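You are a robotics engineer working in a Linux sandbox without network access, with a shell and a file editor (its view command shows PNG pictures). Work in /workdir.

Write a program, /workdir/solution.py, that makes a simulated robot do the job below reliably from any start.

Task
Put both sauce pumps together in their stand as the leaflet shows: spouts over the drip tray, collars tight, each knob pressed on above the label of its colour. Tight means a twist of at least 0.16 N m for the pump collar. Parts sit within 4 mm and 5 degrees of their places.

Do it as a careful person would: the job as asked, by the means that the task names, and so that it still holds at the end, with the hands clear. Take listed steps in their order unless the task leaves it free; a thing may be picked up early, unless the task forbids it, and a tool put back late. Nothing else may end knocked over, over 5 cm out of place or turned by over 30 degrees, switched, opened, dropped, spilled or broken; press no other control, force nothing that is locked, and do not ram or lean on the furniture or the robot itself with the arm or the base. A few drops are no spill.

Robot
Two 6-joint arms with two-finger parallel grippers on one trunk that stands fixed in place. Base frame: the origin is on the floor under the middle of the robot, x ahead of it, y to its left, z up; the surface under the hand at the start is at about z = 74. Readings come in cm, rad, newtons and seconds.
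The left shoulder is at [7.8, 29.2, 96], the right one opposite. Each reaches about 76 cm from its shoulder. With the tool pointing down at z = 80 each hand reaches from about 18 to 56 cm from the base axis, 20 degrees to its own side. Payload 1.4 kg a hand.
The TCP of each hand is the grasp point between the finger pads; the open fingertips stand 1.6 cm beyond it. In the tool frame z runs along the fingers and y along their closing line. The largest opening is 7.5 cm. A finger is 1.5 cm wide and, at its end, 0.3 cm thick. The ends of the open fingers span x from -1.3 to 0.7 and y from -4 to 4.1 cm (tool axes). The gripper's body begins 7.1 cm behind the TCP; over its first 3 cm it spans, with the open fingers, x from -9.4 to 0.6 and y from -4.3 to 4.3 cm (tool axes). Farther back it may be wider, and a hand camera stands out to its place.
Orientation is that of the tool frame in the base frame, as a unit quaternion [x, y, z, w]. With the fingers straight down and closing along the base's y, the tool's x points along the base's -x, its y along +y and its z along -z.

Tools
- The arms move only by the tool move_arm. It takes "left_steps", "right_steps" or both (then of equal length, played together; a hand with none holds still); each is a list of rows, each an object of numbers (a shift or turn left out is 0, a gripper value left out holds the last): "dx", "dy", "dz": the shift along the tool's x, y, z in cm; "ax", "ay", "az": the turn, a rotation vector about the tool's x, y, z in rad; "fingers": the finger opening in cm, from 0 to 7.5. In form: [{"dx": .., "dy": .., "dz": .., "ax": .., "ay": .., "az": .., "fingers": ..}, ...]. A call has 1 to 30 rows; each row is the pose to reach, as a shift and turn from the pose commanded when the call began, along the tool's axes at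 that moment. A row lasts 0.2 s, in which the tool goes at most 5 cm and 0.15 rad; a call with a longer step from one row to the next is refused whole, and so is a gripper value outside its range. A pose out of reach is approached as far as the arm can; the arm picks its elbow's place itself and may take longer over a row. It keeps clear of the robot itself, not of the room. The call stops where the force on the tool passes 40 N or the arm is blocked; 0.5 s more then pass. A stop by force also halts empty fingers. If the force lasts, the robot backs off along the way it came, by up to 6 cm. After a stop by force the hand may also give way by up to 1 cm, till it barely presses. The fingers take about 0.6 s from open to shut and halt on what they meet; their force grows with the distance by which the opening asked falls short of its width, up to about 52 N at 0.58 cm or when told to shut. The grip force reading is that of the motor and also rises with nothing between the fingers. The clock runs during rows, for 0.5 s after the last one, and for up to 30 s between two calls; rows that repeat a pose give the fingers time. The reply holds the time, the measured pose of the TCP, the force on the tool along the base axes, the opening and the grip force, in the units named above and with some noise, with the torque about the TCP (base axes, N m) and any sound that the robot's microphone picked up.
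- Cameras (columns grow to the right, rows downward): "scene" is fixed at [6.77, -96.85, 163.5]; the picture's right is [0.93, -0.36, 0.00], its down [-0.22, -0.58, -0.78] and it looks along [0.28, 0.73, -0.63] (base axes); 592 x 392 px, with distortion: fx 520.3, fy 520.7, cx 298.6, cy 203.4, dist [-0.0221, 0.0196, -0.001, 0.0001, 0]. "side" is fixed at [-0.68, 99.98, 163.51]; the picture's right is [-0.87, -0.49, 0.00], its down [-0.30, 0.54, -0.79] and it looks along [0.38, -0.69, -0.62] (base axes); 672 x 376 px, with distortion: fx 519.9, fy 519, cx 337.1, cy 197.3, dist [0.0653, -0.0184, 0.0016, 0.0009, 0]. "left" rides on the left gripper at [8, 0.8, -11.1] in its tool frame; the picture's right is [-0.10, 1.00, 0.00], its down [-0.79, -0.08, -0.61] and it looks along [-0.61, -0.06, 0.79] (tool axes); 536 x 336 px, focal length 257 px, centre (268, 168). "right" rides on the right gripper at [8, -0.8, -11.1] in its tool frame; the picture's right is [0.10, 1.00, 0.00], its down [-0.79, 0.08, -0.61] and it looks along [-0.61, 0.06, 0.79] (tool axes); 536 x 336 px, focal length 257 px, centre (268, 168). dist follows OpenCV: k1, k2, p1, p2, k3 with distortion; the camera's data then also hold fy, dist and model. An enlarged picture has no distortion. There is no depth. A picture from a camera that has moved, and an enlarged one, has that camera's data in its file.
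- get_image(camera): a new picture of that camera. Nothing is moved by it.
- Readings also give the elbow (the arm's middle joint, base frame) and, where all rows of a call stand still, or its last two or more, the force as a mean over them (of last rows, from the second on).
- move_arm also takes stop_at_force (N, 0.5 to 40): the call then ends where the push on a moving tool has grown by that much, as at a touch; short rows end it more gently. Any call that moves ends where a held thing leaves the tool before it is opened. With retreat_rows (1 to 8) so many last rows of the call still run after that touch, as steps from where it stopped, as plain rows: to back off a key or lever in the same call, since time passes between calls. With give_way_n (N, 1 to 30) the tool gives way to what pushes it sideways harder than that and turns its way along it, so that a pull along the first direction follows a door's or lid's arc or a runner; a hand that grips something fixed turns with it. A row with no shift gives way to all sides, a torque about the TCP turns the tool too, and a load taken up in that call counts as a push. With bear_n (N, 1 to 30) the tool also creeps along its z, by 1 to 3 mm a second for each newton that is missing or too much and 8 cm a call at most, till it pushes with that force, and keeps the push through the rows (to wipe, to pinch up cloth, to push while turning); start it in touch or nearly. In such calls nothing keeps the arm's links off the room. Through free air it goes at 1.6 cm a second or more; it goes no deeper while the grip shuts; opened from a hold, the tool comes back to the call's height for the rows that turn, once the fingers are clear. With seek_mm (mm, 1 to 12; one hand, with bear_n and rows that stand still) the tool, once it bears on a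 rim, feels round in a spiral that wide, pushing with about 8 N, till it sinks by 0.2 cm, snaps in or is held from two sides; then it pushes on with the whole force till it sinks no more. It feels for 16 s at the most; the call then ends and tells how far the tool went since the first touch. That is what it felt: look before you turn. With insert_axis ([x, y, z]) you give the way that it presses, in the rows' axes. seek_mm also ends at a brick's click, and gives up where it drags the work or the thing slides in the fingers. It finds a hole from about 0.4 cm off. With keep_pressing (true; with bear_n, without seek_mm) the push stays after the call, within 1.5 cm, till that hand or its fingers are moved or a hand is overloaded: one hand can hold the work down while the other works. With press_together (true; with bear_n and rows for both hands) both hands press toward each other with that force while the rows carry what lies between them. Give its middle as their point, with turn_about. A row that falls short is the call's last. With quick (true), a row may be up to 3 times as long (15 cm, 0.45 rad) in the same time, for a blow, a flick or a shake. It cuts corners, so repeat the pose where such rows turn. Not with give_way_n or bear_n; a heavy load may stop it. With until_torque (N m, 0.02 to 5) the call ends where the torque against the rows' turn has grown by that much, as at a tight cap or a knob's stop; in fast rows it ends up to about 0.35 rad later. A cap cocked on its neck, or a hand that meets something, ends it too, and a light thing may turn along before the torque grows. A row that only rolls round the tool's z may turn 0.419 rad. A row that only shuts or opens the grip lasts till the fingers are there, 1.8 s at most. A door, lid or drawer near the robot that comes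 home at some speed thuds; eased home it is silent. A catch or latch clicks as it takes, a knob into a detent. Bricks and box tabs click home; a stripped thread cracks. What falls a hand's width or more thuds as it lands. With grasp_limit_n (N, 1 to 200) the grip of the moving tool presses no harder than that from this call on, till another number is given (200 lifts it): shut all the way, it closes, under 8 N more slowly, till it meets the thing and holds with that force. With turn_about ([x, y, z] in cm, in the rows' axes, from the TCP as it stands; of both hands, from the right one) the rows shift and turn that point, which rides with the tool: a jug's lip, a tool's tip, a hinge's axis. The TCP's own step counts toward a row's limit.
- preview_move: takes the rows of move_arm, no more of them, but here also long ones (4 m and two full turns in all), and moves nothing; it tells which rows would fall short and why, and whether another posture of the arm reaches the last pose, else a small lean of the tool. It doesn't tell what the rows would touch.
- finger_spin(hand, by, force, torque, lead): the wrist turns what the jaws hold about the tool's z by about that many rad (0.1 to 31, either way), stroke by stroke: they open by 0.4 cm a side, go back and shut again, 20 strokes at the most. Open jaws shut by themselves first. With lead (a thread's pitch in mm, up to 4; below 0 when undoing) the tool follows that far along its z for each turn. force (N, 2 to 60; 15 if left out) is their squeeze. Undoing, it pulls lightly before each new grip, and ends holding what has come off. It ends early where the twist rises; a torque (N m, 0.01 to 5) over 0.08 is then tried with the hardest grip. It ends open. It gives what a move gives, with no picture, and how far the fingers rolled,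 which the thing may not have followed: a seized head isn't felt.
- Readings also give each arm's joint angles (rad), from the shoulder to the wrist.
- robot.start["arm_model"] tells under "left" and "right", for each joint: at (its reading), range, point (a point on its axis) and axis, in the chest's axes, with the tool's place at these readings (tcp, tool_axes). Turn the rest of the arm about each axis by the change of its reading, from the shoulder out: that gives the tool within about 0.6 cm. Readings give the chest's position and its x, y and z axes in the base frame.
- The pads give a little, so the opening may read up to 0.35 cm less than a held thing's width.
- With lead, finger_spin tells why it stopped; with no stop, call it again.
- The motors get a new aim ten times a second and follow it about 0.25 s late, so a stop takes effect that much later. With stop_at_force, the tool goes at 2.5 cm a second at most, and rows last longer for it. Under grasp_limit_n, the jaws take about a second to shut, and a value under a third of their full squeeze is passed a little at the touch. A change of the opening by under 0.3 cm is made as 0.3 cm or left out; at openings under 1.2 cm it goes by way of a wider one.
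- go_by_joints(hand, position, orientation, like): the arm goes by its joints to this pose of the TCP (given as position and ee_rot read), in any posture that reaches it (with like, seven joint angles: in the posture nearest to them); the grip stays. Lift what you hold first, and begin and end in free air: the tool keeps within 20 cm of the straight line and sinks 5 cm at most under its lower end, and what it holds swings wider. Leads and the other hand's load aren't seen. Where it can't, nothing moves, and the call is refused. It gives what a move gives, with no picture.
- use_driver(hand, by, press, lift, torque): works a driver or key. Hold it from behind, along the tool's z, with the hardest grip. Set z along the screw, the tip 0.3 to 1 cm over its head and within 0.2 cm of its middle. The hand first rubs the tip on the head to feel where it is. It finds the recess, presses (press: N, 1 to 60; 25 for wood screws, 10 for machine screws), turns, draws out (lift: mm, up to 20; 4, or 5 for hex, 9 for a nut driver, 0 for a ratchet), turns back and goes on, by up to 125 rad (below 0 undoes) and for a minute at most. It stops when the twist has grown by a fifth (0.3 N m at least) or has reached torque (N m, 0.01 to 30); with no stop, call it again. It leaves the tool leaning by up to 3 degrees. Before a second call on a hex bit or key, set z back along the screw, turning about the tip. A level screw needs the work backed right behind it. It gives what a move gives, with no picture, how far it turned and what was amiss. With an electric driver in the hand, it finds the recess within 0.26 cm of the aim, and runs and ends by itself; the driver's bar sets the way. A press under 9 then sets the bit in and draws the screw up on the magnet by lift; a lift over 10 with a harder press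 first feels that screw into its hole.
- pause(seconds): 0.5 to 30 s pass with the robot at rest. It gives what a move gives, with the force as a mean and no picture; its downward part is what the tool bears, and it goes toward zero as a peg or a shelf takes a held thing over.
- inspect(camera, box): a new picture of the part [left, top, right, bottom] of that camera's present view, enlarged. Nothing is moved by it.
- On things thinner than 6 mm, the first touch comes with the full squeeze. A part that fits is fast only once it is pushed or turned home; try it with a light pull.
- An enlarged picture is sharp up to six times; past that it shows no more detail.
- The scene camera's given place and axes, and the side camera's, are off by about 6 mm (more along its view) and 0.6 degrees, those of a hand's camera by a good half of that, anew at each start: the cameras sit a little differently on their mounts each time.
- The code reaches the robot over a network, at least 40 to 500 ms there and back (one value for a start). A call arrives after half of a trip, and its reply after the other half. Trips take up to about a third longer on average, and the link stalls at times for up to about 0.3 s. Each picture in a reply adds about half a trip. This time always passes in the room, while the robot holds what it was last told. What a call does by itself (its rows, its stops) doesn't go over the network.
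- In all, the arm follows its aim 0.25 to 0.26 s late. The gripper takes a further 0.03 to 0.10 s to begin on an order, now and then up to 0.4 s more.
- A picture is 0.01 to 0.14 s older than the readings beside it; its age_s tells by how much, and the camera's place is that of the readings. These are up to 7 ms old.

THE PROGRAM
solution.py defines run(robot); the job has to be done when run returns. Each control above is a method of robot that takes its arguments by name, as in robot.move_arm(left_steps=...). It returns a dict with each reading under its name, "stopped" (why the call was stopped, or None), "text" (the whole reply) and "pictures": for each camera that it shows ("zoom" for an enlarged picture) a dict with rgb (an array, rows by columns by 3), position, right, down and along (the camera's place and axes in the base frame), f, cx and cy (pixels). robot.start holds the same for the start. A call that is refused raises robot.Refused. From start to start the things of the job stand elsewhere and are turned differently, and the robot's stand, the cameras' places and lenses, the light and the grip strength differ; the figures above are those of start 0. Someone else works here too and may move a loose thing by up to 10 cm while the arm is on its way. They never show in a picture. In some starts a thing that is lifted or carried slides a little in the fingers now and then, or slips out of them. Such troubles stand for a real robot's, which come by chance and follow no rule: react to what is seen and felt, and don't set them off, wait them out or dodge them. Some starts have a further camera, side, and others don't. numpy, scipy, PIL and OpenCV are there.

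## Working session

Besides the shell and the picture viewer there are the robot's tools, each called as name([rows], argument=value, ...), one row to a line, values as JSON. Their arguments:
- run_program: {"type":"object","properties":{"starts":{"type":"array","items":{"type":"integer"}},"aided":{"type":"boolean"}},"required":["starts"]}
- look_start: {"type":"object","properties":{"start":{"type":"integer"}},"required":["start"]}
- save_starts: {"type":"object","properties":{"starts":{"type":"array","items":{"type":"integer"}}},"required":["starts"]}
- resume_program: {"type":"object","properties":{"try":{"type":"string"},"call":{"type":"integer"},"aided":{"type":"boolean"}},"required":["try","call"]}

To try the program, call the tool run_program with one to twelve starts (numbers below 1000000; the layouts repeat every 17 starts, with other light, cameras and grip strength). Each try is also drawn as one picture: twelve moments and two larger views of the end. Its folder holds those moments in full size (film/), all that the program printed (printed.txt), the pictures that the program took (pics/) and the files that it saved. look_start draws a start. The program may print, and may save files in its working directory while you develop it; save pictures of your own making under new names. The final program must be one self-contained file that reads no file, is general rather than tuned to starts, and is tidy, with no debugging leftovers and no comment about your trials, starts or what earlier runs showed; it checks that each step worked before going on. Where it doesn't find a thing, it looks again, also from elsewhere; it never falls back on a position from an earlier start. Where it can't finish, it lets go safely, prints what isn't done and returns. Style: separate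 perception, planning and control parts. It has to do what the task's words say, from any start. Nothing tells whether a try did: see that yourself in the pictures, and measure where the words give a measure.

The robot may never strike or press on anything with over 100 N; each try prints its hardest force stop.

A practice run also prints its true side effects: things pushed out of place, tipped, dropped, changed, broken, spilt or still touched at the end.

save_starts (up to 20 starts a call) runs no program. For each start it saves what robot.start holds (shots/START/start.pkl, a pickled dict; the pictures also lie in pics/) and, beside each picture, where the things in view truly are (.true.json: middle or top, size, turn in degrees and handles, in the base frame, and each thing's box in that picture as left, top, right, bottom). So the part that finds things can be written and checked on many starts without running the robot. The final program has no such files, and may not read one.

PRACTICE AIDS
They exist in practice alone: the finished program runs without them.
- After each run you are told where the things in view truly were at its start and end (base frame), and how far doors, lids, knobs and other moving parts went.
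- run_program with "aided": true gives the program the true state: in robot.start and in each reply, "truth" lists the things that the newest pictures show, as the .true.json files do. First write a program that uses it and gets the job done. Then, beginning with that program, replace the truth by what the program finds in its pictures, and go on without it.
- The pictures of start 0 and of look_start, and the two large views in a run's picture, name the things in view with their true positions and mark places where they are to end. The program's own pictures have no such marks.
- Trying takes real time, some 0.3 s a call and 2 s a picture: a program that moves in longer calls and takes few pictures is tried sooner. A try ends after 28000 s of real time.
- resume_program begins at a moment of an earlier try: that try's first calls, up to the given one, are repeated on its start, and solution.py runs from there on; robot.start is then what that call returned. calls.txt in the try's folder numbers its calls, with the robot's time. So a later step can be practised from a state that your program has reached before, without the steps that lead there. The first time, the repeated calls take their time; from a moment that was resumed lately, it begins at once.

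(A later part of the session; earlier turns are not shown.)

```bash
cd /workdir; cat src/f_world.py src/g_search.py
```

```text
from c_parts import *  # build:drop
from e_belief import *  # build:drop

# ---------------------------------------------------------------- perception: the world

HANDS = {"left": 1, "right": -1}
OPEN = 7.5


class Hand:
    """Where a hand truly is, from its readings and the arm's hidden errors.

    The errors are: the place of the base, and for each joint an offset, a sag under load, a gain and some play.
    """

    PLAY = np.array([0.001, 0.0013, 0.0013, 0.001, 0.001, 0.001])
    SIGMAS = np.concatenate([[0.9, 0.6, 0.2, 0.006, 0.01, 0.005], [0.008, 0.008, 0.008, 0.04, 0.035, 0.055],
                             [0, 0.0007, 0.0007, 0.01, 0.01, 0.01], [0.003] * 6, PLAY])

    def __init__(self, belief, name, start):
        self.belief, self.name, self.side = belief, name, HANDS[name]
        self.kinematics = Kinematics(start["arm_model"][name], start["chest position"], start["chest axes"])
        self.value, self.q, self.opening = np.zeros(30), None, OPEN
        belief.add(self, self.SIGMAS)
        self.read(start)

    def read(self, reply):
        q = np.array(reply[self.name + "_joint angles"], float)[Kinematics.MOVING]
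        if self.q is not None:
            kept = np.concatenate([np.ones(24), np.exp(-np.abs(q - self.q) / 0.03)])
            self.value = self.value * kept
            self.belief.redefine(self, self.belief.spread_over(self, np.diag(kept)), self.SIGMAS * np.sqrt(1.00001 - kept ** 2))
        self.q, self.opening, self.known = q, float(reply[self.name + "_opening"]), None
        self.nominal = self.kinematics.forward(q)
        self.rounding = pose(self.nominal[:3, :3].T @ (reply[self.name + "_position"] - self.nominal[:3, 3]))
        self.terms = self.error_terms(q)

    def error_terms(self, q):
        return np.array([np.ones(6), self.kinematics.load(q), q - self.kinematics.at, np.ones(6)])

    def base(self):
        at = pose(self.kinematics.base)
        return nudged(at, self.value[:6]) @ inverse(at)

    def true_joints(self, q, terms):
        return q + (self.value[6:].reshape(4, 6) * terms).sum(0)

    def pose_at(self, q):
        return self.base() @ self.kinematics.forward(self.true_joints(q, self.error_terms(q)))

    def joints_for(self, T):
        """The readings at which the hand truly has this pose; None if it is too far."""
        true = self.kinematics.inverse(inverse(self.base()) @ T)
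        return None if true is None else 2 * true - self.true_joints(true, self.error_terms(true))

    def rough_joints(self, T):
        """As joints_for, but quicker, for planning."""
        true = self.kinematics.inverse(inverse(self.base()) @ T)
        return None if true is None else true - self.value[6:12]

    def solved(self):
        if self.known is None or not np.array_equal(self.known[0], self.value):
            q, base = self.true_joints(self.q, self.terms), self.base()
            points, axes, T = self.kinematics.joints_in_space(q)
            points, axes = apply(base, points), axes @ base[:3, :3].T
            self.known = self.value.copy(), base @ T @ self.rounding, np.vstack([np.cross(points, axes).T, axes.T]), points
        return self.known[1:]

    @property
    def T(self):
        return self.solved()[0]

    @property
    def shape(self):
        return hand_shape(round(self.opening, 1), self.side, 0.12)

    def nudge(self, change):
        self.value = self.value + change

    def twist(self):
        joints = self.solved()[1]
        return self.belief.spread_over(self, np.hstack([twist_about(self.kinematics.base)] + [joints * t for t in self.terms]))

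    def links(self, q=None):
        """The arm, roughly, in the base frame: as it is, or as it would be at the readings q."""
        T, _, p = self.solved() if q is None else self.kinematics.joints_in_space(q)[::-1]
        wrist, lens = apply(T, self.kinematics.wrist_in_tool), apply(T, LENS + [0.6, 0.8 * self.side, -1.6])
        return Body(Shape([rod(p[0], p[1] + UP, 5, ""), rod(p[1], p[2], 4.5, ""), rod(p[2] + 3 * UP, p[3], 5, ""),
                           rod(p[3], wrist, 4.2, ""), rod(wrist, 2.2 * p[4] - 1.2 * wrist, 3.6, ""),
                           rod(lens, lens + UP, 1.2, "")]), np.eye(4))


class Body:
    def __init__(self, shape, T):
        self.shape, self.T = shape, T


class Thing(Placed):
    def __init__(self, belief, kind, T, sigmas):
        super().__init__(belief, T, sigmas)
        self.kind, self.shape, self.colour = kind, SHAPES[kind], None

    def points(self):
        return apply(self.T, self.shape.surface(2.0))


class Camera(Placed):
    def __init__(self, belief, name, data, hand=None):
        picture = Picture(data)
        self.name, self.f, self.centre, self.size = name, picture.f, picture.centre, picture.size
        if hand is None:
            super().__init__(belief, picture.stated, [0.7] * 3 + [0.009] * 3)
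        else:
            self.mount = inverse(hand.nominal @ hand.rounding) @ picture.stated
            super().__init__(belief, self.mount, [0.2] * 3 + [0.005] * 3, hand)
            self.jolt(self.T, [0.15, 0.15, 0.5, 0, 0, 0])

    def frame(self, points=None, most=6.0):
        """The box of the picture that holds these points, or None if they are out of view."""
        if points is None:
            return [0.0, 0.0, *map(float, self.size)]
        local = apply(inverse(self.T), points)
        local = local[local[:, 2] > 2]
        pixels = self.centre + 0.5 + self.f * local[:, :2] / local[:, 2:]
        if np.all((pixels > 0) & (pixels < self.size), axis=1).sum() < 0.25 * len(points):
            return None
        low, high = np.maximum(pixels.min(0), 0), np.minimum(pixels.max(0), self.size)
        half = self.size / 2 * np.clip((1.1 * (high - low) / self.size).max(), 1 / most, 1)
        middle = np.clip((low + high) / 2, half, self.size - half)
        return [float(v) for v in np.clip(np.concatenate([middle - half, middle + half]), 0, np.tile(self.size, 2))]


class World:
    """All that is known of the scene, kept up to date by fitting it to pictures."""

    def __init__(self, robot):
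        self.robot, self.belief = robot, Belief()
        self.hands = {name: Hand(self.belief, name, robot.start) for name in HANDS}
        self.cameras = {name: Camera(self.belief, name, data, self.hands.get(name))
                        for name, data in robot.start["pictures"].items()}
        self.things, self.ground = [], None

    def read(self, reply):
        for hand in self.hands.values():
            hand.read(reply)

    def add(self, kind, T, sigmas):
        self.things.append(Thing(self.belief, kind, T, sigmas))
        return self.things[-1]

    def remove(self, thing, saved=None):
        """Forget a thing; with saved, go back to the belief from before it was added."""
        self.things.remove(thing)
        self.belief.drop(thing)
        if saved is not None:
            self.belief.restore(saved)

    def floor_at(self, point):
        """How high above the table a loose thing stands at this point."""
        inside = [section_distance(STAND_PLAN, apply(inverse(stand.T), point)[:2]) < 0 for stand in self.of_kind("stand")]
        return STAND_FLOOR if any(inside) else 0.0

    def of_kind(self, *kinds):
        return [thing for thing in self.things if thing.kind in kinds]

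    def is_taken(self, shape, T, besides=None):
        """Whether a thing at T would be inside one that is known."""
        points = apply(T, shape.surface(1.5))
        near = [t for t in self.things if t is not besides and np.linalg.norm(t.position - T[:3, 3]) < 2 * (t.shape.radius + shape.radius)]
        return any(t.shape is shape and np.linalg.norm(t.position - T[:3, 3]) < 2
                   or np.mean(t.shape.distance(apply(inverse(t.T), points)) < -0.05) > 0.12 for t in near)

    def blockers(self):
        return self.things + list(self.hands.values()) + [hand.links() for hand in self.hands.values()]

    def picture(self, camera, box):
        picture = Picture(self.robot.inspect(camera=camera.name, box=box)["pictures"]["zoom"])
        hand = camera.carrier
        if hand is not None:
            hand.rounding, hand.known = inverse(hand.nominal) @ picture.stated @ inverse(camera.mount), None
        return picture

    def views(self, points, cameras=None):
        """Close pictures of these points, from each camera that has them in view."""
        boxes = {camera: camera.frame(points) for camera in cameras or self.cameras.values()}
        return {camera: self.picture(camera, box) for camera, box in boxes.items() if box is not None}

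    def align(self, views, things, widest=200.0):
        alignment = Alignment(self.belief, views, things, self.blockers()).run(widest)
        good = alignment.score > 0.3 and alignment.surprise < 6 + len(views)
        self.note(alignment, good)  # build:drop
        if good:
            alignment.accept()
        else:
            alignment.reject()
            alignment.score, alignment.support = 0.0, dict.fromkeys(alignment.support, 0.0)
        return alignment

    def fit(self, views, things, widest=200.0):
        """Fit the belief to the views; returns, for each thing in sight, how well its edges were met."""
        return self.align(views, things, widest).support

    def refit(self, views, things, loosen):
        """Fit things that may have moved; loosen(scale) widens the belief by so many times what is usual.

        A wider guess doubts the arms too, and counts only where it explains the views clearly better.
        """
        before, outcomes = self.belief.save(), []
        for k, scale in enumerate((1, 3, 8)):
            self.belief.restore(before)
            loosen(scale)
            for hand in self.hands.values():
                self.belief.loosen(hand, (scale - 1) * np.concatenate([0.02 * Hand.SIGMAS[:24], 0.5 * Hand.PLAY]))
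            alignment = self.align(views, things)
            outcomes.append((alignment.score - 0.05 * k, self.belief.save(), alignment.support))
            if min(alignment.support.values(), default=1) > 0.68:
                break
        _, after, support = max(outcomes, key=lambda outcome: outcome[0])
        self.belief.restore(after)
        return support

    def note(self, alignment, good):  # build:drop
        pass  # build:drop

    def find_fingers(self, hand):
        """Fit the hand's camera to its own open fingers."""
        views = self.views(apply(hand.T, [(0, y, z) for y in (-6, 6) for z in (-3.5, 3.5)]), [self.cameras[hand.name]])
        alignment = Alignment(self.belief, views, [Rider(finger_edges(hand.opening), hand)], []).run()
        self.note(alignment, alignment.score > 0.6)  # build:drop
        if alignment.score > 0.6:
            alignment.accept()
        else:
            alignment.reject()


class Rider:
    """A shape that is fixed to a hand."""

    def __init__(self, shape, hand):
        self.shape, self.hand, self.twist = shape, hand, hand.twist

    @property
    def T(self):
        return self.hand.T
from f_world import *  # build:drop

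# ---------------------------------------------------------------- perception: finding things

STOCK = {"stand": 1, "rack": 1, "jar": 2, "tray": 1, "lid": 2, "knob": 2, "collar": 2, "barrel": 2, "plunger": 2}


def chroma(rgb):
    logs = np.log(rgb + 8)
    return logs[..., ::2] - logs[..., 1:2]


def ring(radius, z, x=0.0, n=6):
    return [(x + radius * math.cos(a), radius * math.sin(a), z) for a in np.arange(n) * 2 * math.pi / n]


def lattice(xs, ys, z):
    return [(x, y, z) for x in xs for y in ys]


SPOTS = {
    "stand": {"light": lattice((0, -5, 5), (0, -5.3, 5.3, -9.5, 9.5), 5.5) + lattice((-11,), (-8, 0, 8), 1.1)},
    "rack": {"grey": lattice((0, -1.9, 1.9), (0, -5.5, 5.5, -10.4, 10.4), 3.3)},
    "jar": {"light": lattice((0, -5, 5), (0, -4, 4), 7.9) + lattice((-4.6, 4.6), (-3.6, 3.6), 2)},
    "tray": {"dark": lattice((0, -2, 2), (0, -4.4, 4.4, -8.8, 8.8), 1.5)},
    "lid": {"dark": lattice((0, -5, 5), (0, -4, 4), 1.05), "light": [(-5.5, 0, 5.0), (-7.5, 0, 5.15)]},
    "knob": {"vivid": [(0, 0, 3)] + ring(1.3, 2.6)},
    "collar": {"grey": [(0, 0, 1.5)] + ring(1.7, 2.6) + ring(1.7, 0.6)},
    "barrel": {"dark": [(0, 0, 10.1)], "light": ring(1.4, 10.1, n=8)},
    "plunger": {"light": [(0, 0, z) for z in (9, 5, 7, 11, 13)]},
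}


class Pattern:
    """How a thing in one rest pose shows from anywhere above: some edges, and some spots of known tone."""

    def __init__(self, kind, rest=np.eye(4), period=None):
        shape = SHAPES[kind]
        self.kind, self.rest = kind, rest
        points, tangents = (np.vstack(part) for part in zip(*shape.creases))
        eyes = apply(inverse(rest), ring(120, 200, n=5))
        shown = np.flatnonzero(sum(~shape.hides(eye, points) for eye in eyes) >= 4)
        shown = shown[::1 + len(shown) // (90 if shape.period else 40)]
        edges = [(points[k], tangents[k], 0) for k in shown]
        for solid in shape.solids if shape.period == 0 else ():
            for s in (np.arange(0.5, solid.z1 - solid.z0, 1.0) if "s" in solid.lines else ()):
                edges += [((0, 0, solid.z0 + s), UP, side * solid.low[4]) for side in (-1, 1)]
        points, tangents, self.offsets = (np.array(part, float) for part in zip(*edges))
        self.points, self.tangents = apply(rest, points), tangents @ rest[:3, :3].T
        self.spots = {tone: apply(rest, points) for tone, points in SPOTS[kind].items()}
        cloud = apply(rest, shape.surface(1.0))
        low, high = np.percentile(cloud[:, :2], 2, axis=0) - 1.3, np.percentile(cloud[:, :2], 98, axis=0) + 1.3
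        around = section_ring(rect(low[0], high[0], low[1], high[1], 2.0), 0.2 * max(high - low))
        self.around = np.column_stack([around, np.full(len(around), 0.6 * cloud[:, 2].max())])[::1 + len(around) // 16]
        period = shape.period if period is None else period
        extent = np.hypot(*self.points[:, :2].T).max()
        self.step = 0.6 if period else 0.35
        self.yaws = np.linspace(0, period, 1 + int(period * extent / 0.9), endpoint=False)


class Sight:
    """A picture from a known place, with the tone of each pixel."""

    def __init__(self, world, camera, picture):
        self.world, self.camera, self.picture = world, camera, picture
        self.arms = [Body(hand.shape, hand.T) for hand in world.hands.values()] + [hand.links() for hand in world.hands.values()]
        self.colour, light = chroma(picture.smooth), picture.smooth.mean(2)
        cells = world.ground.table_samples()
        u, v = self.pixels(cells[self.shown(cells, self.arms + world.things)]).T
        self.tones = None
        if len(u) > 40:
            samples = self.colour[v, u]
            crowd = (np.linalg.norm(samples[:, None] - samples[::5], axis=2) < 0.12).sum(1)
            usual = samples[np.argmax(crowd * np.minimum(np.linalg.norm(samples, axis=1), 0.35) ** 2)]
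            ramp = lambda value, low, high: np.clip((value - low) / (high - low), 0, 1)
            table = ramp(np.linalg.norm(self.colour - usual, axis=2), *np.array([0.55, 0.35]) * max(np.linalg.norm(usual), 0.2))
            light = light / np.average(light[v, u], weights=table[v, u] + 1e-6)
            vivid = ramp(np.linalg.norm(self.colour, axis=2), 0.45, 0.8)
            self.tones = {"table": table, "vivid": (1 - table) * vivid,
                          "grey": (1 - table) * ramp(light, 1.7, 1.3) * (1 - vivid),
                          "dark": (1 - 0.7 * table) * ramp(light, 1.15, 0.85) * (1 - vivid * (1 - table)),
                          "light": (1 - table) * ramp(light, 0.7, 1.2) * (1 - vivid)}
            solid = cv2.erode((table > 0.5).astype(np.uint8), np.ones((7, 7)))
            self.hull = cv2.dilate(cv2.fillConvexPoly(solid, cv2.convexHull(cv2.findNonZero(solid)), 1), np.ones((25, 25)))

    def pixels(self, points):
        pixels = np.rint(self.picture.pixels(apply(inverse(self.camera.T), points)))
        return np.clip(pixels, 0, self.picture.size - 1).astype(int)

    def shown(self, points, blockers):
        local = apply(inverse(self.camera.T), points)
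        shown = self.picture.inside(self.picture.pixels(local)) & (local[:, 2] > 2)
        for body in blockers:
            into = inverse(body.T)
            shown[shown] = ~body.shape.hides(apply(into, self.camera.position), apply(into, points[shown]))
        return shown

    def tone_at(self, tone, local):
        pixels = self.picture.pixels(local).astype(np.float32)
        return cv2.remap(self.tones[tone], pixels[..., 0], pixels[..., 1], cv2.INTER_NEAREST)

    def scores(self, pattern, places, yaw):
        """How well the pattern fits at each of the places, by its tones and then by its edges."""
        turn = self.camera.T[:3, :3].T @ rot((0, 0, yaw))
        origins = apply(inverse(self.camera.T), places).astype(np.float32)[:, None]
        tones = [self.tone_at(tone, origins + (spots @ turn.T).astype(np.float32)).mean(1) for tone, spots in pattern.spots.items()]
        tone = np.average(tones, axis=0, weights=[len(spots) for spots in pattern.spots.values()])
        bare = self.tone_at("table", origins + (pattern.around @ turn.T).astype(np.float32)).mean(1)
        scores, likely = np.zeros(len(places)), np.argsort(-tone - 0.6 * bare)[:max(150, 6000 // len(pattern.yaws))]
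        likely = likely[tone[likely] > 0.4]
        local, t = origins[likely] + pattern.points @ turn.T, pattern.tangents @ turn.T
        along = t[:, :2] - local[..., :2] * t[:, 2:] / local[..., 2:]
        normals = unit(along[..., ::-1] * [-1, 1])
        pixels = self.picture.pixels(local) + normals * (self.picture.f * pattern.offsets / local[..., 2])[..., None]
        if len(likely):
            spread = 2 if self.picture.f / np.median(local[..., 2]) < 11 else 4
            scores[likely] = self.picture.edge_score(pixels, normals, spread).mean(1) + 0.3 * tone[likely] + 0.15 * bare[likely]
        return scores

    def candidates(self, pattern, most, near=None):
        """The likeliest poses of a thing in this picture, with their scores."""
        places = np.stack(np.meshgrid(np.arange(18, 92, pattern.step), np.arange(-62, 62, pattern.step), [TABLE]), -1).reshape(-1, 3)
        if near is not None:
            places = places[np.linalg.norm(places[:, :2] - near[:2], axis=1) < near[2]]
        u, v = self.pixels(places).T
        places = places[self.hull[v, u] > 0]
        tone, spots = next(iter(pattern.spots.items()))
        middles = places + [0, 0, spots[0][2]]
        u, v = self.pixels(middles).T
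        likely = cv2.dilate(self.tones[tone], np.ones((5, 5)))[v, u] > 0.4
        places = places[likely][self.shown(middles[likely], self.arms)][:30000]
        if not len(places):
            return []
        scores = np.array([self.scores(pattern, places, yaw) for yaw in pattern.yaws])
        found = []
        for _ in range(6 * most):
            j, k = np.unravel_index(scores.argmax(), scores.shape)
            if len(found) == most or scores[j, k] < 0.4:
                break
            T = flat_pose(*places[k], pattern.yaws[j]) @ pattern.rest
            if not self.world.is_taken(SHAPES[pattern.kind], T):
                found.append((float(scores[j, k]), T))
            scores[:, np.linalg.norm(places - places[k], axis=1) < (3 if len(pattern.yaws) > 1 else 1.5)] = 0
        return found

    def colour_of(self, points, blockers):
        """The summed chroma of the vivid ones among these points."""
        u, v = self.pixels(points[self.shown(points, blockers)]).T
        return self.tones["vivid"][v, u] @ self.colour[v, u]


@functools.lru_cache(maxsize=None)
def upright_pattern(kind):
    return Pattern(kind, pose((0, 0, RACK_FLOOR if kind == "plunger" else 0)))


class Ground:
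    """The table in cells: where it is bare, and how high unknown things on it may be."""

    CELL, CORNER, CELLS = 0.5, np.array([5.0, -80.0]), np.array([200, 320])
    LEVELS = np.array([0, 1.5, 3, 4.5, 6, 8, 11, 15, 20, 28])

    def __init__(self):
        index = np.indices(self.CELLS).reshape(2, -1).T
        self.points = np.column_stack([self.CORNER + (index + 0.5) * self.CELL, np.full(len(index), TABLE)])
        self.ceiling, self.covered = np.full(len(index), self.LEVELS[-1]), []
        self.bare, self.heights = np.zeros(self.CELLS, bool), np.zeros(self.CELLS, np.float32)

    def table_samples(self):
        """Points at which the bare table has been seen or, at first, is to be expected."""
        seen = self.points[self.ceiling == 0]
        if len(seen) < 3000:
            return np.array(lattice(np.arange(32, 72, 1.5), np.arange(-40, 41, 1.5), TABLE))
        return seen[::1 + len(seen) // 2000]

    def carve(self, sight):
        """Where the table shows, the line of sight to it is free."""
        eye, table = sight.camera.position, cv2.erode(sight.tones["table"], np.ones((3, 3)))
        for level in self.LEVELS[:-1]:
            index = np.flatnonzero((self.ceiling > level) & (unit(eye - self.points - level * UP)[:, 2] > 0.42))
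            index = index[sight.shown(self.points[index] + level * UP, [] if level else sight.arms)]
            u, v = sight.pixels(self.points[index] + level * UP).T
            self.ceiling[index[table[v, u] > 0.6]] = level
            if level == 0:
                self.covered.append((eye, index[sight.tones["table"][v, u] < 0.3]))

    def explain(self, things):
        """What covers the table and is none of these things is an obstacle."""
        grid = lambda flags: flags.reshape(self.CELLS).astype(np.uint8)
        kernel = lambda n: cv2.getStructuringElement(cv2.MORPH_ELLIPSE, (n, n))
        bare = cv2.morphologyEx(grid(self.ceiling == 0), cv2.MORPH_OPEN, kernel(5))
        top = cv2.fillConvexPoly(bare.copy(), cv2.convexHull(cv2.findNonZero(bare)), 1).ravel() > 0
        strange = np.zeros(len(self.points), bool)
        for k, (eye, index) in enumerate(self.covered):
            index, hidden = index[top[index] & (self.ceiling[index] > 0)], np.zeros(len(self.points), bool)
            for thing in things:
                into = inverse(thing.T)
                hidden[index] |= thing.shape.hides(apply(into, eye), apply(into, self.points[index]))
            index = index[cv2.dilate(grid(hidden), kernel(7)).ravel()[index] == 0]
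            self.covered[k], strange[index] = (eye, index), True
        strange = cv2.morphologyEx(grid(strange), cv2.MORPH_OPEN, kernel(5))
        self.heights = (strange * (TABLE + self.ceiling.reshape(self.CELLS))).astype(np.float32)
        self.bare = cv2.morphologyEx(grid(top) & (strange == 0), cv2.MORPH_OPEN, kernel(5)) > 0


class Finder:
    """Searches pictures for the things that the world still lacks, and reads the labels."""

    def __init__(self, world):
        self.world, self.labels = world, {1: np.zeros(2), -1: np.zeros(2)}
        world.ground = Ground()

    def missing(self):
        return [kind for kind, count in STOCK.items() if len(self.world.of_kind(kind)) < count]

    def labels_read(self):
        return min(map(np.linalg.norm, self.labels.values())) > 8 and unit(self.labels[1]) @ unit(self.labels[-1]) < 0.85

    def sight(self, camera, points=None):
        box = camera.frame(points)
        if box is None:
            return None
        picture = self.world.picture(camera, box)
        if self.world.things:
            self.world.fit({camera: picture}, self.world.things)
        sight = Sight(self.world, camera, picture)
        return sight if sight.tones else None

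    def survey(self, camera, points=None):
        sight = self.sight(camera, points)
        if sight is None:
            return
        for kind in self.missing():
            for score, T in sight.candidates(upright_pattern(kind), STOCK[kind] + 1):
                if score > 0.64 and kind in self.missing():
                    self.confirm(sight, kind, T, score)
        self.read_labels(sight)
        self.world.ground.carve(sight)

    def confirm(self, sight, kind, T, score):
        """Try a candidate on an enlarged picture; returns the thing if it holds."""
        world, camera, shape = self.world, sight.camera, SHAPES[kind]
        if world.is_taken(shape, T):
            return None
        saved = world.belief.save()
        thing = world.add(kind, shifted(T, world.floor_at(T[:3, 3]) * UP), [3, 3, 0.02, 0.002, 0.002, 0.08 * bool(shape.period)])
        rough, fine = world.fit({camera: sight.picture}, [thing], 5.0).get(thing, 0), 0
        if rough > 0.5 and not world.is_taken(shape, thing.T, thing):
            fine = world.fit(world.views(thing.points(), [camera]), [thing], 8.0).get(thing, 0)
        self.verdict(kind, thing, score, rough, fine)  # build:drop
        if fine > 0.6:
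            thing.colour = unit(sight.colour_of(apply(thing.T, SPOTS[kind]["vivid"]), [])) if kind == "knob" else None
            return thing
        world.remove(thing, saved)
        return None

    def verdict(self, *what):  # build:drop
        pass  # build:drop

    def read_labels(self, sight):
        for stand in self.world.of_kind("stand"):
            for side in self.labels:
                heights = np.linspace(*LABEL_Z, 6)[1:-1]
                spots = [(STAND_FRONT - 0.1, side * BAY_Y + y, z) for y in np.linspace(-3.5, 3.5, 12) for z in heights]
                self.labels[side] += sight.colour_of(apply(stand.T, spots), self.world.things + sight.arms)
```

```bash
cd /workdir; cat src/h_planning.py
```

```text
from g_search import *  # build:drop

# ---------------------------------------------------------------- planning: room for the hand


class Relief:
    """The height of all that stands on the table, grown by several margins."""

    CELL, CORNER, CELLS = Ground.CELL / 2, Ground.CORNER, Ground.CELLS * 2
    MARGINS = (0.1, 0.3, 0.6, 1.0, 1.8)

    def __init__(self, world, without=(), extra=()):
        bodies = [t for t in world.things if t not in without and not in_hand(t)] + list(extra)
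        height, self.table = (layer.repeat(2, 0).repeat(2, 1) for layer in (world.ground.heights, world.ground.bare))
        height[:int((PLATFORM_FRONT - self.CORNER[0]) / self.CELL) + 1] = PLATFORM_TOP
        for body in bodies:
            points = apply(body.T, body.shape.surface(0.2 if body.shape.radius < 18 else 0.4))
            np.maximum.at(height, self.cells(points), points[:, 2])
        self.layers, self.costs = [], {}
        for margin in self.MARGINS:
            size = 2 * int(margin / self.CELL) + 1
            self.layers.append(cv2.dilate(height, cv2.getStructuringElement(cv2.MORPH_ELLIPSE, (size, size))))
        self.room = None

    def cells(self, points):
        return tuple(np.clip(((points[:, :2] - self.CORNER) / self.CELL).astype(int), 0, self.CELLS - 1).T)

    def table_room(self):
        """For each cell, how far the bare table reaches round it."""
        if self.room is None:
            bare = (self.layers[1] < TABLE) & self.table
            self.room = self.CELL * cv2.distanceTransform(bare.astype(np.uint8), cv2.DIST_L2, 5)
        return self.room

    def headroom(self, points, level):
        """For each point, how high it is over whatever stands within that level's margin."""
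        return points[:, 2] - self.layers[level][self.cells(points)]

    def clearance(self, points, may_skim):
        """The widest margin that the points keep; those marked may pass close over things."""
        cells, kept = self.cells(points), 0.0
        for margin, layer in zip(self.MARGINS, self.layers):
            if np.any(points[:, 2] - np.where(may_skim, 0.05, margin) < np.maximum(layer[cells], TABLE)):
                break
            kept = margin
        return kept


def in_hand(thing):
    while isinstance(thing, Thing):
        thing = thing.carrier
    return thing is not None


@functools.lru_cache(maxsize=64)
def hand_cloud(opening, side):
    """Points on the hand, densest at the fingertips."""
    shape = hand_shape(opening, side)
    fine, coarse = shape.surface(0.3), shape.surface(0.9)
    return np.vstack([fine[fine[:, 2] > -1.5], coarse[coarse[:, 2] <= -1.5]])


def arm_spheres(hand, q):
    """Centres of spheres, 5 cm in radius, that cover the forearm, the wrist and the hand."""
    p, _, T = hand.kinematics.joints_in_space(q)
    s = np.linspace(0, 1, 6)[:, None]
    return np.vstack([p[2] + s * (p[3] - p[2]), p[4], apply(T, [(-4.4, 0, -17), (-4.4, 0, -10), (-3, 0, -4), (6, 0, -11)])])


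BALL = 5 * unit([(x, y, -z) for x in (-1, 0, 1) for y in (-1, 0, 1) for z in (0.1, 1)])


def arms_apart(hand, q, other, other_q):
    return np.linalg.norm(arm_spheres(hand, q)[:, None] - arm_spheres(other, other_q), axis=2).min()


def arm_cloud(hand, q):
    return (arm_spheres(hand, q)[:8, None] + BALL).reshape(-1, 3)


def ease(hand, T):
    """How comfortably the arm takes this pose: the least room, in rad, that a joint has left."""
    kinematics = hand.kinematics
    q = hand.rough_joints(T)
    if q is None:
        return -1.0
    return min(kinematics.margin(q), 0.5 * (q[2] - kinematics.stretched) - 0.1)


# ---------------------------------------------------------------- planning: grasps


class Hold:
    """A way to hold a kind of thing that stands upright.

    The pads close on the vertical line through at, and the fingertips reach down to the height tips.
    headings are the directions, in the thing's frame, in which the hand may lean; None means any.
    """

    def __init__(self, at, tips, width, opening, headings=None):
        self.at, self.tips, self.width, self.opening, self.headings = at, tips, width, opening, headings

    def position(self, R, pitch):
        return np.append(self.at - (R @ PAD)[:2], self.tips + 1.6 * math.cos(pitch) + 0.45 * math.sin(pitch))


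class CrossHold:
    """A way to hold a round thing from any direction: at a level on its axis, with the fingertips reaching past it."""

    def __init__(self, level, past, width, opening):
        self.level, self.past, self.width, self.opening, self.headings = level, past, width, opening, None

    def position(self, R, pitch):
        bite = np.clip((self.past - 0.68 * abs(math.cos(pitch))) / max(abs(math.sin(pitch)), 0.1), -0.2, 0.8)
        return self.level * UP - R @ (-0.22, 0, 1.6 - bite)


PAD = np.array([-0.45, 0.0, 0.35])
HOLDS = {
    "tray": [Hold((x, 0), 0.6, 0.38, 2.0, (heading,)) for heading, x in ((0, -0.4), (math.pi, 0.4))],
    "jar": [Hold((0, y), 5.7, 0.3, 2.2, (0, math.pi)) for y in (-4.33, 4.33)]
    + [Hold((x, 0), 5.7, 0.3, 2.2, (-math.pi / 2, math.pi / 2)) for x in (-5.33, 5.33)],
    "lid": [Hold((NECK_X, 0), 1.35, 3.5, 5.2)],
    "barrel": [Hold((0, 0), 8.85, 3.38, 5.2)],
    "plunger": [Hold((0, 0), 11.0, 1.02, 3.0)],
    "collar": [Hold((0, 0), 0.55, 4.6, 6.2)],
    "knob": [Hold((0, 0), 1.2, 3.8, 5.6)],
}
CROSS_HOLDS = {
    "barrel": [CrossHold(9.4, 1.1, 3.38, 5.2)],
    "plunger": [CrossHold(9.5, 0.52, 1.02, 3.0), CrossHold(2.0, 0.75, 1.88, 3.6)],
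    "collar": [CrossHold(1.4, 0.9, 4.6, 6.2)],
    "knob": [CrossHold(2.1, 1.0, 3.8, 5.6)],
}
PITCHES = [math.radians(p) for p in range(10, 72, 4)]
ALL_PITCHES = [math.radians(p) for p in range(-177, 180, 6)]


class Grasp:
    """A hold with the hand's heading and pitch; tool is the hand's pose in the thing's frame."""

    def __init__(self, hold, heading, pitch):
        self.hold, self.heading, self.pitch = hold, heading, pitch
        R = tool_rotation(heading, pitch)
        self.tool = pose(hold.position(R, pitch), R)
        self.contact = self.tool @ pose(PAD)


@functools.lru_cache(maxsize=None)
def grasps_for(kind, hold, pitch):
    """All grasps with this hold and pitch in which the hand itself keeps off the thing."""
    shape = SHAPES[kind]
    tests = [(cloud[cloud[:, 2] < depth], room) for cloud, depth, room in (
        (hand_cloud(hold.opening, 1), 2, 0.15), (hand_cloud(hold.width, -1), -3.5, 0.05), (hand_cloud(hold.opening, -1), -6, 0.5))]
    clear = lambda grasp: all(shape.distance(apply(grasp.tool, cloud)).min() > room for cloud, room in tests)
    grasps = [Grasp(hold, heading, pitch) for heading in hold.headings or np.radians(np.arange(0, 360, 10))]
    if shape.period == 0:
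        return grasps if clear(grasps[0]) else []
    return [grasp for grasp in grasps if clear(grasp)]


def grasp_cost(hand, relief, T, hold, rise):
    """What speaks against the hand being at T with this hold and going straight up from there; inf if it can't."""
    room = min(ease(hand, T), ease(hand, shifted(T, rise * UP)))
    if room < 0.04:
        return math.inf
    cloud = hand_cloud(hold.opening, hand.side)
    clearance = relief.clearance(apply(T, cloud), cloud[:, 2] > -0.5)
    if clearance == 0:
        return math.inf
    q = hand.rough_joints(T)
    if relief.headroom(arm_cloud(hand, q), -1).min() < 0:
        return math.inf
    across = max(0.0, -hand.side * T[1, 3] - 12)
    return 0.6 / clearance + 0.35 / min(room, 0.45) + 0.4 * abs(q[4] - math.pi / 2) + 0.06 * across


class Station:
    """A pose of a thing, with the cost of each grasp on it there."""

    def __init__(self, kind, T, relief, rise=6.0, socket=None):
        self.kind, self.T, self.relief, self.rise, self.socket, self.costs = kind, T, relief, rise, socket, {}
        self.fallen = tilt_of(T) > 0.8

    def options(self, hand, hold, pitch):
        if (hand, hold, pitch) not in self.costs:
            self.costs[hand, hold, pitch] = np.array([self.cost(hand, grasp) for grasp in grasps_for(self.kind, hold, pitch)])
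        return self.costs[hand, hold, pitch]

    def cost(self, hand, grasp):
        T, known = self.T @ grasp.tool, self.relief.costs
        if T[2, 2] > 0.1 or abs(T[2, 1]) > 0.6:
            return math.inf
        key = hand, grasp.hold, self.rise, np.rint(T * 97).astype(int).tobytes()
        if key not in known:
            known[key] = grasp_cost(hand, self.relief, T, grasp.hold, self.rise) + 4 * T[2, 1] ** 2
        return known[key]

    def least_cost(self, hands):
        """The cost of the best grasp on an upright thing here."""
        return min(self.options(hand, hold, pitch).min(initial=math.inf)
                   for hand in hands for hold in HOLDS[self.kind] for pitch in PITCHES[1::2])


# ---------------------------------------------------------------- planning: where things go, and by which route


class Socket:
    """A place for a thing: its point at the height tip meets the point mouth of the support, then sinks by depth.

    It is first lowered at standoff from there (support's axes); rest is the way it lies, if not upright.
    """

    def __init__(self, kind, support, mouth, depth=0.0, tip=0.0, yaw=0.0, standoff=(0, 0, 0), rest=np.eye(4)):
        self.kind, self.support, self.mouth, self.depth, self.tip, self.yaw = kind, support, mouth, depth, tip, yaw
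        self.standoff, self.rest = self.frame()[:3, :3] @ standoff, rest

    def frame(self):
        return np.eye(4) if self.support is None else self.support.T

    def seat(self):
        frame = self.frame()
        return flat_pose(*(apply(frame, self.mouth) - (self.tip + self.depth) * UP), yaw_of(frame) + self.yaw) @ self.rest

    def station(self, relief):
        return Station(self.kind, self.seat(), relief, max(6.0, self.tip + self.depth + 3), self)

    def supports(self):
        chain, thing = [], self.support
        while thing is not None:
            chain.append(thing)
            thing = thing.carrier
        return chain


SUPPORTS = {"tray": "stand", "jar": "stand", "lid": "jar", "barrel": "lid", "plunger": "barrel", "collar": "plunger",
            "knob": "plunger"}


def sockets_for(kind, side, support):
    """The places, all equally good, that the leaflet gives a thing on this support."""
    if kind == "tray":
        return [Socket(kind, support, (LEDGE_X, 0, 1.16), 1.16 - STAND_FLOOR, yaw=yaw, standoff=(-2, 0, 0))
                for yaw in (0, math.pi)]
    if kind == "jar":
        return [Socket(kind, support, (0, side * BAY_Y, 5.58), 5.58 - STAND_FLOOR, yaw=yaw) for yaw in (0, math.pi)]
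    if kind == "lid":
        return [Socket(kind, support, (0, 0, 7.98), 0.71, yaw=math.pi * (support.T[0, 0] < 0))]
    mouth, depth, tip = {"barrel": ((NECK_X, 0, NECK_TOP), 8.78, 0), "plunger": ((0, 0, 10.13), 9.53, 0),
                         "collar": ((0, 0, 13.4), 3.3, 2.33), "knob": ((0, 0, 13.4), 1.1, 0)}[kind]
    return [Socket(kind, support, mouth, depth, tip)]


def table_spots(thing, relief, most=8, rest=np.eye(4)):
    """Roomy places on the table where the thing can be set down, at several turns."""
    grid = np.array([(x, y, TABLE) for x in np.arange(30, 66, 1.5) for y in np.arange(-45, 46, 1.5)])
    room = relief.table_room()[relief.cells(grid)]
    at, period = HOLDS[thing.kind][0].at if thing.kind == "lid" else (0, 0), thing.shape.period
    yaws = np.arange(0, period - 0.01, math.radians(20 if period > 4 else 15)) if period else [0.0]
    if tilt_of(rest) > 0:
        yaws = np.radians(np.arange(0, 360, 45))
    cloud, spots = apply(rest, thing.shape.surface(1.0)), []
    merit = np.minimum(room, thing.shape.radius + 6) - 0.08 * np.abs(grid[:, 0] - 47) - 99 * (room < 3.5)
    for _ in range(most):
        k = merit.argmax()
        if merit[k] < 0:
            break
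        for T in (flat_pose(*grid[k], yaw) @ pose((-at[0], -at[1], 0)) for yaw in yaws):
            if relief.table_room()[relief.cells(apply(T, cloud))].min() > 1.2:
                spots.append(Socket(thing.kind, None, T[:3, 3], yaw=yaw_of(T), rest=rest).station(relief))
        merit[np.linalg.norm(grid - grid[k], axis=1) < 9] = -99
    return spots


class Transfer:
    """One hand takes a thing with the grasp pick and sets it into the socket with the grasp place."""

    def __init__(self, cost, hand=None, pick=None, place=None, socket=None):
        self.cost, self.hand, self.pick, self.place, self.socket = cost, hand, pick, place, socket


def best_transfer(hands, source, targets, failed=()):
    """The cheapest transfer to one of the targets; those that resemble a failed one cost more."""
    best, kind = Transfer(math.inf), source.kind
    holds, pitches = (CROSS_HOLDS.get(kind, ()), ALL_PITCHES) if source.fallen else (HOLDS[kind], PITCHES)
    for hand, hold, pitch in itertools.product(hands, holds, pitches):
        grasps, picks = grasps_for(kind, hold, pitch), source.options(hand, hold, pitch)
        extra = sum(0.5 + 1.5 * math.exp(-abs(pitch - old.pick.pitch) / 0.12) for old in failed if old.hand is hand)
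        extra += 0 if source.fallen else 4 * (pitch - 0.65) ** 2
        for target in targets if picks.min(initial=math.inf) + extra + 1 < best.cost else ():
            places = target.options(hand, hold, pitch)
            i, j = (picks.argmin(), places.argmin()) if SHAPES[kind].period == 0 else [(picks + places).argmin()] * 2
            if picks[i] + places[j] + extra < best.cost:
                best = Transfer(picks[i] + places[j] + extra, hand, grasps[i], grasps[j], target.socket)
    return best


def best_chain(hands, source, stops, targets, failed, enough):
    """The cheapest way to the targets, directly or, if that costs more than enough, by one of the stops()."""
    route = [best_transfer(hands, source, targets, failed)]
    cost = route[0].cost
    if cost > enough:
        firsts = [(best_transfer(hands, source, [stop], failed), stop) for stop in stops()]
        for first, stop in sorted(firsts, key=lambda pair: pair[0].cost):
            if first.cost + 2.5 < cost:
                last = best_transfer(hands, stop, targets)
                if first.cost + last.cost + 0.5 < cost:
                    route, cost = [first, last], first.cost + last.cost + 0.5
    return route if math.isfinite(cost) else []


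def best_route(world, thing, sockets, without=(), failed=()):
    """The transfers that bring the thing to one of the sockets, or a fallen one upright; empty if there are none."""
    hands, relief = list(world.hands.values()), Relief(world, [thing, *without])
    source = Station(thing.kind, thing.T, relief)
    if source.fallen:
        stops = lambda: [spot for rest in FALLEN.get(thing.kind, ())[:1] for spot in table_spots(thing, relief, 6, rest)]
        return best_chain(hands, source, stops, table_spots(thing, relief, 12), failed, 9.0)
    return best_chain(hands, source, lambda: table_spots(thing, relief), [socket.station(relief) for socket in sockets], failed, 5.5)


def way_aside(world, thing, failed=(), extra=()):
    """The first transfer on the cheapest way to some free place on the table, or None."""
    source = Station(thing.kind, thing.T, Relief(world, [thing]))
    if source.fallen:
        return next(iter(best_route(world, thing, [], failed=failed)), None)
    transfer = best_transfer(world.hands.values(), source, table_spots(thing, Relief(world, extra=extra)), failed)
    return transfer if math.isfinite(transfer.cost) else None


def finished_pumps(stand):
    """The parts that will stand highest once the pumps are put together."""
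    bodies = []
    for side in HANDS.values():
        parts = {"stand": stand}
        for kind in ("jar", "lid", "barrel", "plunger"):
            parts[kind] = Body(SHAPES[kind], sockets_for(kind, side, parts[SUPPORTS[kind]])[0].seat())
        bodies += [parts["jar"], parts["lid"], parts["plunger"]]
    return bodies


class Pull:
    """The shut fingers hook into a thing's hole with the pose tool (in its frame) and draw it along the table by shift."""

    HOLES = {"lid": ((NECK_X, 0, NECK_TOP), 1.35), "collar": ((0, 0, 2.77), 0.58)}
    SHUT = Hold((0, 0), 0, 0, 0.0)

    def __init__(self, hand, tool, shift):
        self.hand, self.tool, self.shift = hand, tool, shift


def hooked(thing, R):
    """The pose with this rotation at which the shut fingers rest in the thing's hole, and how deep."""
    (middle, radius), tips = Pull.HOLES[thing.kind], fingertips().surface(0.1) @ R.T
    options = []
    for ahead in np.linspace(-0.3, 0.5, 5):
        shift = ahead * unit(R[:, 2] * [1, 1, 0]) - R @ (-0.22, 0, 1.6) * [1, 1, 0]
        lowest = tips[np.linalg.norm((tips + shift)[:, :2], axis=1) > radius - 0.05, 2].min()
        options.append((lowest - tips[:, 2].min(), pose(apply(thing.T, middle) + shift - lowest * UP, R)))
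    return max(options, key=lambda option: option[0])


def useful_shifts(world, thing, relief):
    """Ways to slide a thing over bare table to where it can be grasped, with their costs."""
    found = []
    for angle, length in itertools.product(np.radians(np.arange(0, 360, 20)), (4, 7, 10)):
        shift = length * np.array([math.cos(angle), math.sin(angle), 0])
        if all(relief.table_room()[relief.cells(thing.points() + s * shift)].min() > 0.9 * s for s in (0.25, 0.5, 0.75, 1)):
            found.append((Station(thing.kind, shifted(thing.T, shift), relief).least_cost(world.hands.values()) + 0.05 * length, shift))
    return sorted((option for option in found if math.isfinite(option[0])), key=lambda option: option[0])


def best_pull(world, thing, without=()):
    """The best way to draw a thing out from where no hand can grasp it, or None."""
    hands, relief, best = world.hands.values(), Relief(world, [thing, *without]), (math.inf, None)
    if thing.kind not in Pull.HOLES or tilt_of(thing.T) > 0.05 or Station(thing.kind, thing.T, relief).least_cost(hands) < 4:
        return None
    shifts = useful_shifts(world, thing, relief)[:4]
    for hand, turn, pitch, roll in itertools.product(hands, (0, 0.25, -0.25), PITCHES[5:14], (0, 0.5, -0.5, 1, -1, 1.5, -1.5)):
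        away, cloud = thing.position - hand.kinematics.base, hand_cloud(0.0, hand.side)
        depth, T = hooked(thing, tool_rotation(math.atan2(away[1], away[0]) + turn, pitch) @ rot((0, 0, roll)))
        cost = grasp_cost(hand, relief, T, Pull.SHUT, 3) - 5 * min(depth, 0.9)
        if cost < best[0] and thing.shape.distance(apply(inverse(thing.T) @ T, cloud[cloud[:, 2] < -1.5])).min() > 0.25:
            for there, shift in shifts:
                total = cost + there + max(grasp_cost(hand, relief, shifted(T, s * shift), Pull.SHUT, 3) for s in (0.3, 0.6, 1))
                best = min(best, (total, Pull(hand, inverse(thing.T) @ T, shift)), key=lambda option: option[0])
    return best[1]


def stands_under(thing, socket):
    """Whether the thing is in the way of one that is let down into the socket."""
    points, seated = thing.points(), apply(socket.seat(), SHAPES[socket.kind].surface(1.0))
    apart = points[:, None] - seated
    return bool(np.any((np.hypot(apart[..., 0], apart[..., 1]) < 1.3) & (apart[..., 2] > -0.5)))


def best_sweep(world, collar):
    """The hand, its pitch and the headings between which it can best turn the collar."""
    station, best = Station("collar", flat_pose(*collar.position), Relief(world, [collar]), 3), (-math.inf, None)
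    hold = HOLDS["collar"][0]
    for hand in world.hands.values():
        for pitch in PITCHES:
            costs = sorted((wrap(g.heading), c) for g, c in zip(grasps_for("collar", hold, pitch), station.options(hand, hold, pitch)))
            first = None
            for heading, cost in costs:
                first = None if cost > 5 else heading if first is None else first
                if first is not None and heading > first + 0.3:
                    low = max(first, heading - 1.6)
                    merit = heading - low - 0.5 * pitch - 0.1 * abs(heading + low)
                    above = shifted(station.T @ Grasp(hold, (heading + low) / 2, pitch).tool, 7 * UP)
                    if merit > best[0] and ease(hand, above) > 0.04:
                        best = merit, (hand, pitch, heading, low)
    return best[1]


# ---------------------------------------------------------------- planning: paths


def joint_line(a, b, step=0.05):
    return [a + s * (b - a) for s in np.linspace(0, 1, 2 + int(np.abs(b - a).max() / step))[1:]]


def straight_path(hand, start, end, step=1.0):
    """Joint readings that take the hand along a straight line, or None."""
    distance, angle = gap(start, end)
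    path = [hand.joints_for(blend(start, end, s)) for s in np.linspace(0, 1, 2 + int(max(distance, 25 * angle) / step))[1:]]
    return None if any(hand.kinematics.margin(q) < 0.005 for q in path) else path


def plan_path(world, hand, goal, held=None):
    """Up, across and down to the goal, clear of everything; None if there is no such way."""
    relief = Relief(world)
    cloud = hand_shape(round(hand.opening), hand.side).surface(1.6)
    if held is not None:
        cloud = np.vstack([cloud, apply(held.value, held.shape.surface(1.2))])
    others = np.vstack([arm_spheres(other, other.q) for other in world.hands.values() if other is not hand])
    apart = lambda q: np.linalg.norm(arm_spheres(hand, q)[:, None] - others, axis=2).min()
    least = min(11.5, apart(hand.q) - 1)

    def free(q, level):
        points = np.vstack([apply(hand.pose_at(q), cloud), arm_cloud(hand, q)])
        return points[:, 2].min() > TABLE + 2 and relief.headroom(points, level).min() > 1.5 and apart(q) > least

    def ladder(T, level):
        rungs = [[hand.joints_for(T)]]
        for height in range(2, 32, 2):
            q = hand.joints_for(shifted(T, height * UP))
            if hand.kinematics.margin(q) < 0.02:
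                break
            rungs.append(rungs[-1] + [q])
        return [rung for rung in rungs if rung[-1] is not None and free(rung[-1], level)]

    if hand.kinematics.margin(hand.joints_for(goal)) < 0.005:
        return None
    for level in (4, 3, 2):
        ups, downs = ladder(hand.T, level), ladder(goal, level)
        pairs = [(ups[min(k, len(ups) - 1)], downs[min(k, len(downs) - 1)]) for k in (0, 1, 2, 4, 6, 9, 15)] if ups and downs else []
        for arch in (0, 0.25, 0.5, 0.8):
            for up, down in pairs:
                across = joint_line(up[-1], down[-1], 0.03)
                bow = arch * np.abs(np.sin(np.linspace(0, math.pi, len(across) + 1)[1:])) ** 0.7
                across = [q + b * np.array([0, -0.8, 0, 0.3, 0, 0]) for q, b in zip(across, bow)]
                if all(hand.kinematics.margin(q) > 0.004 and free(q, level) for q in across):
                    return up[1:] + across + down[-2::-1]
    return None
```

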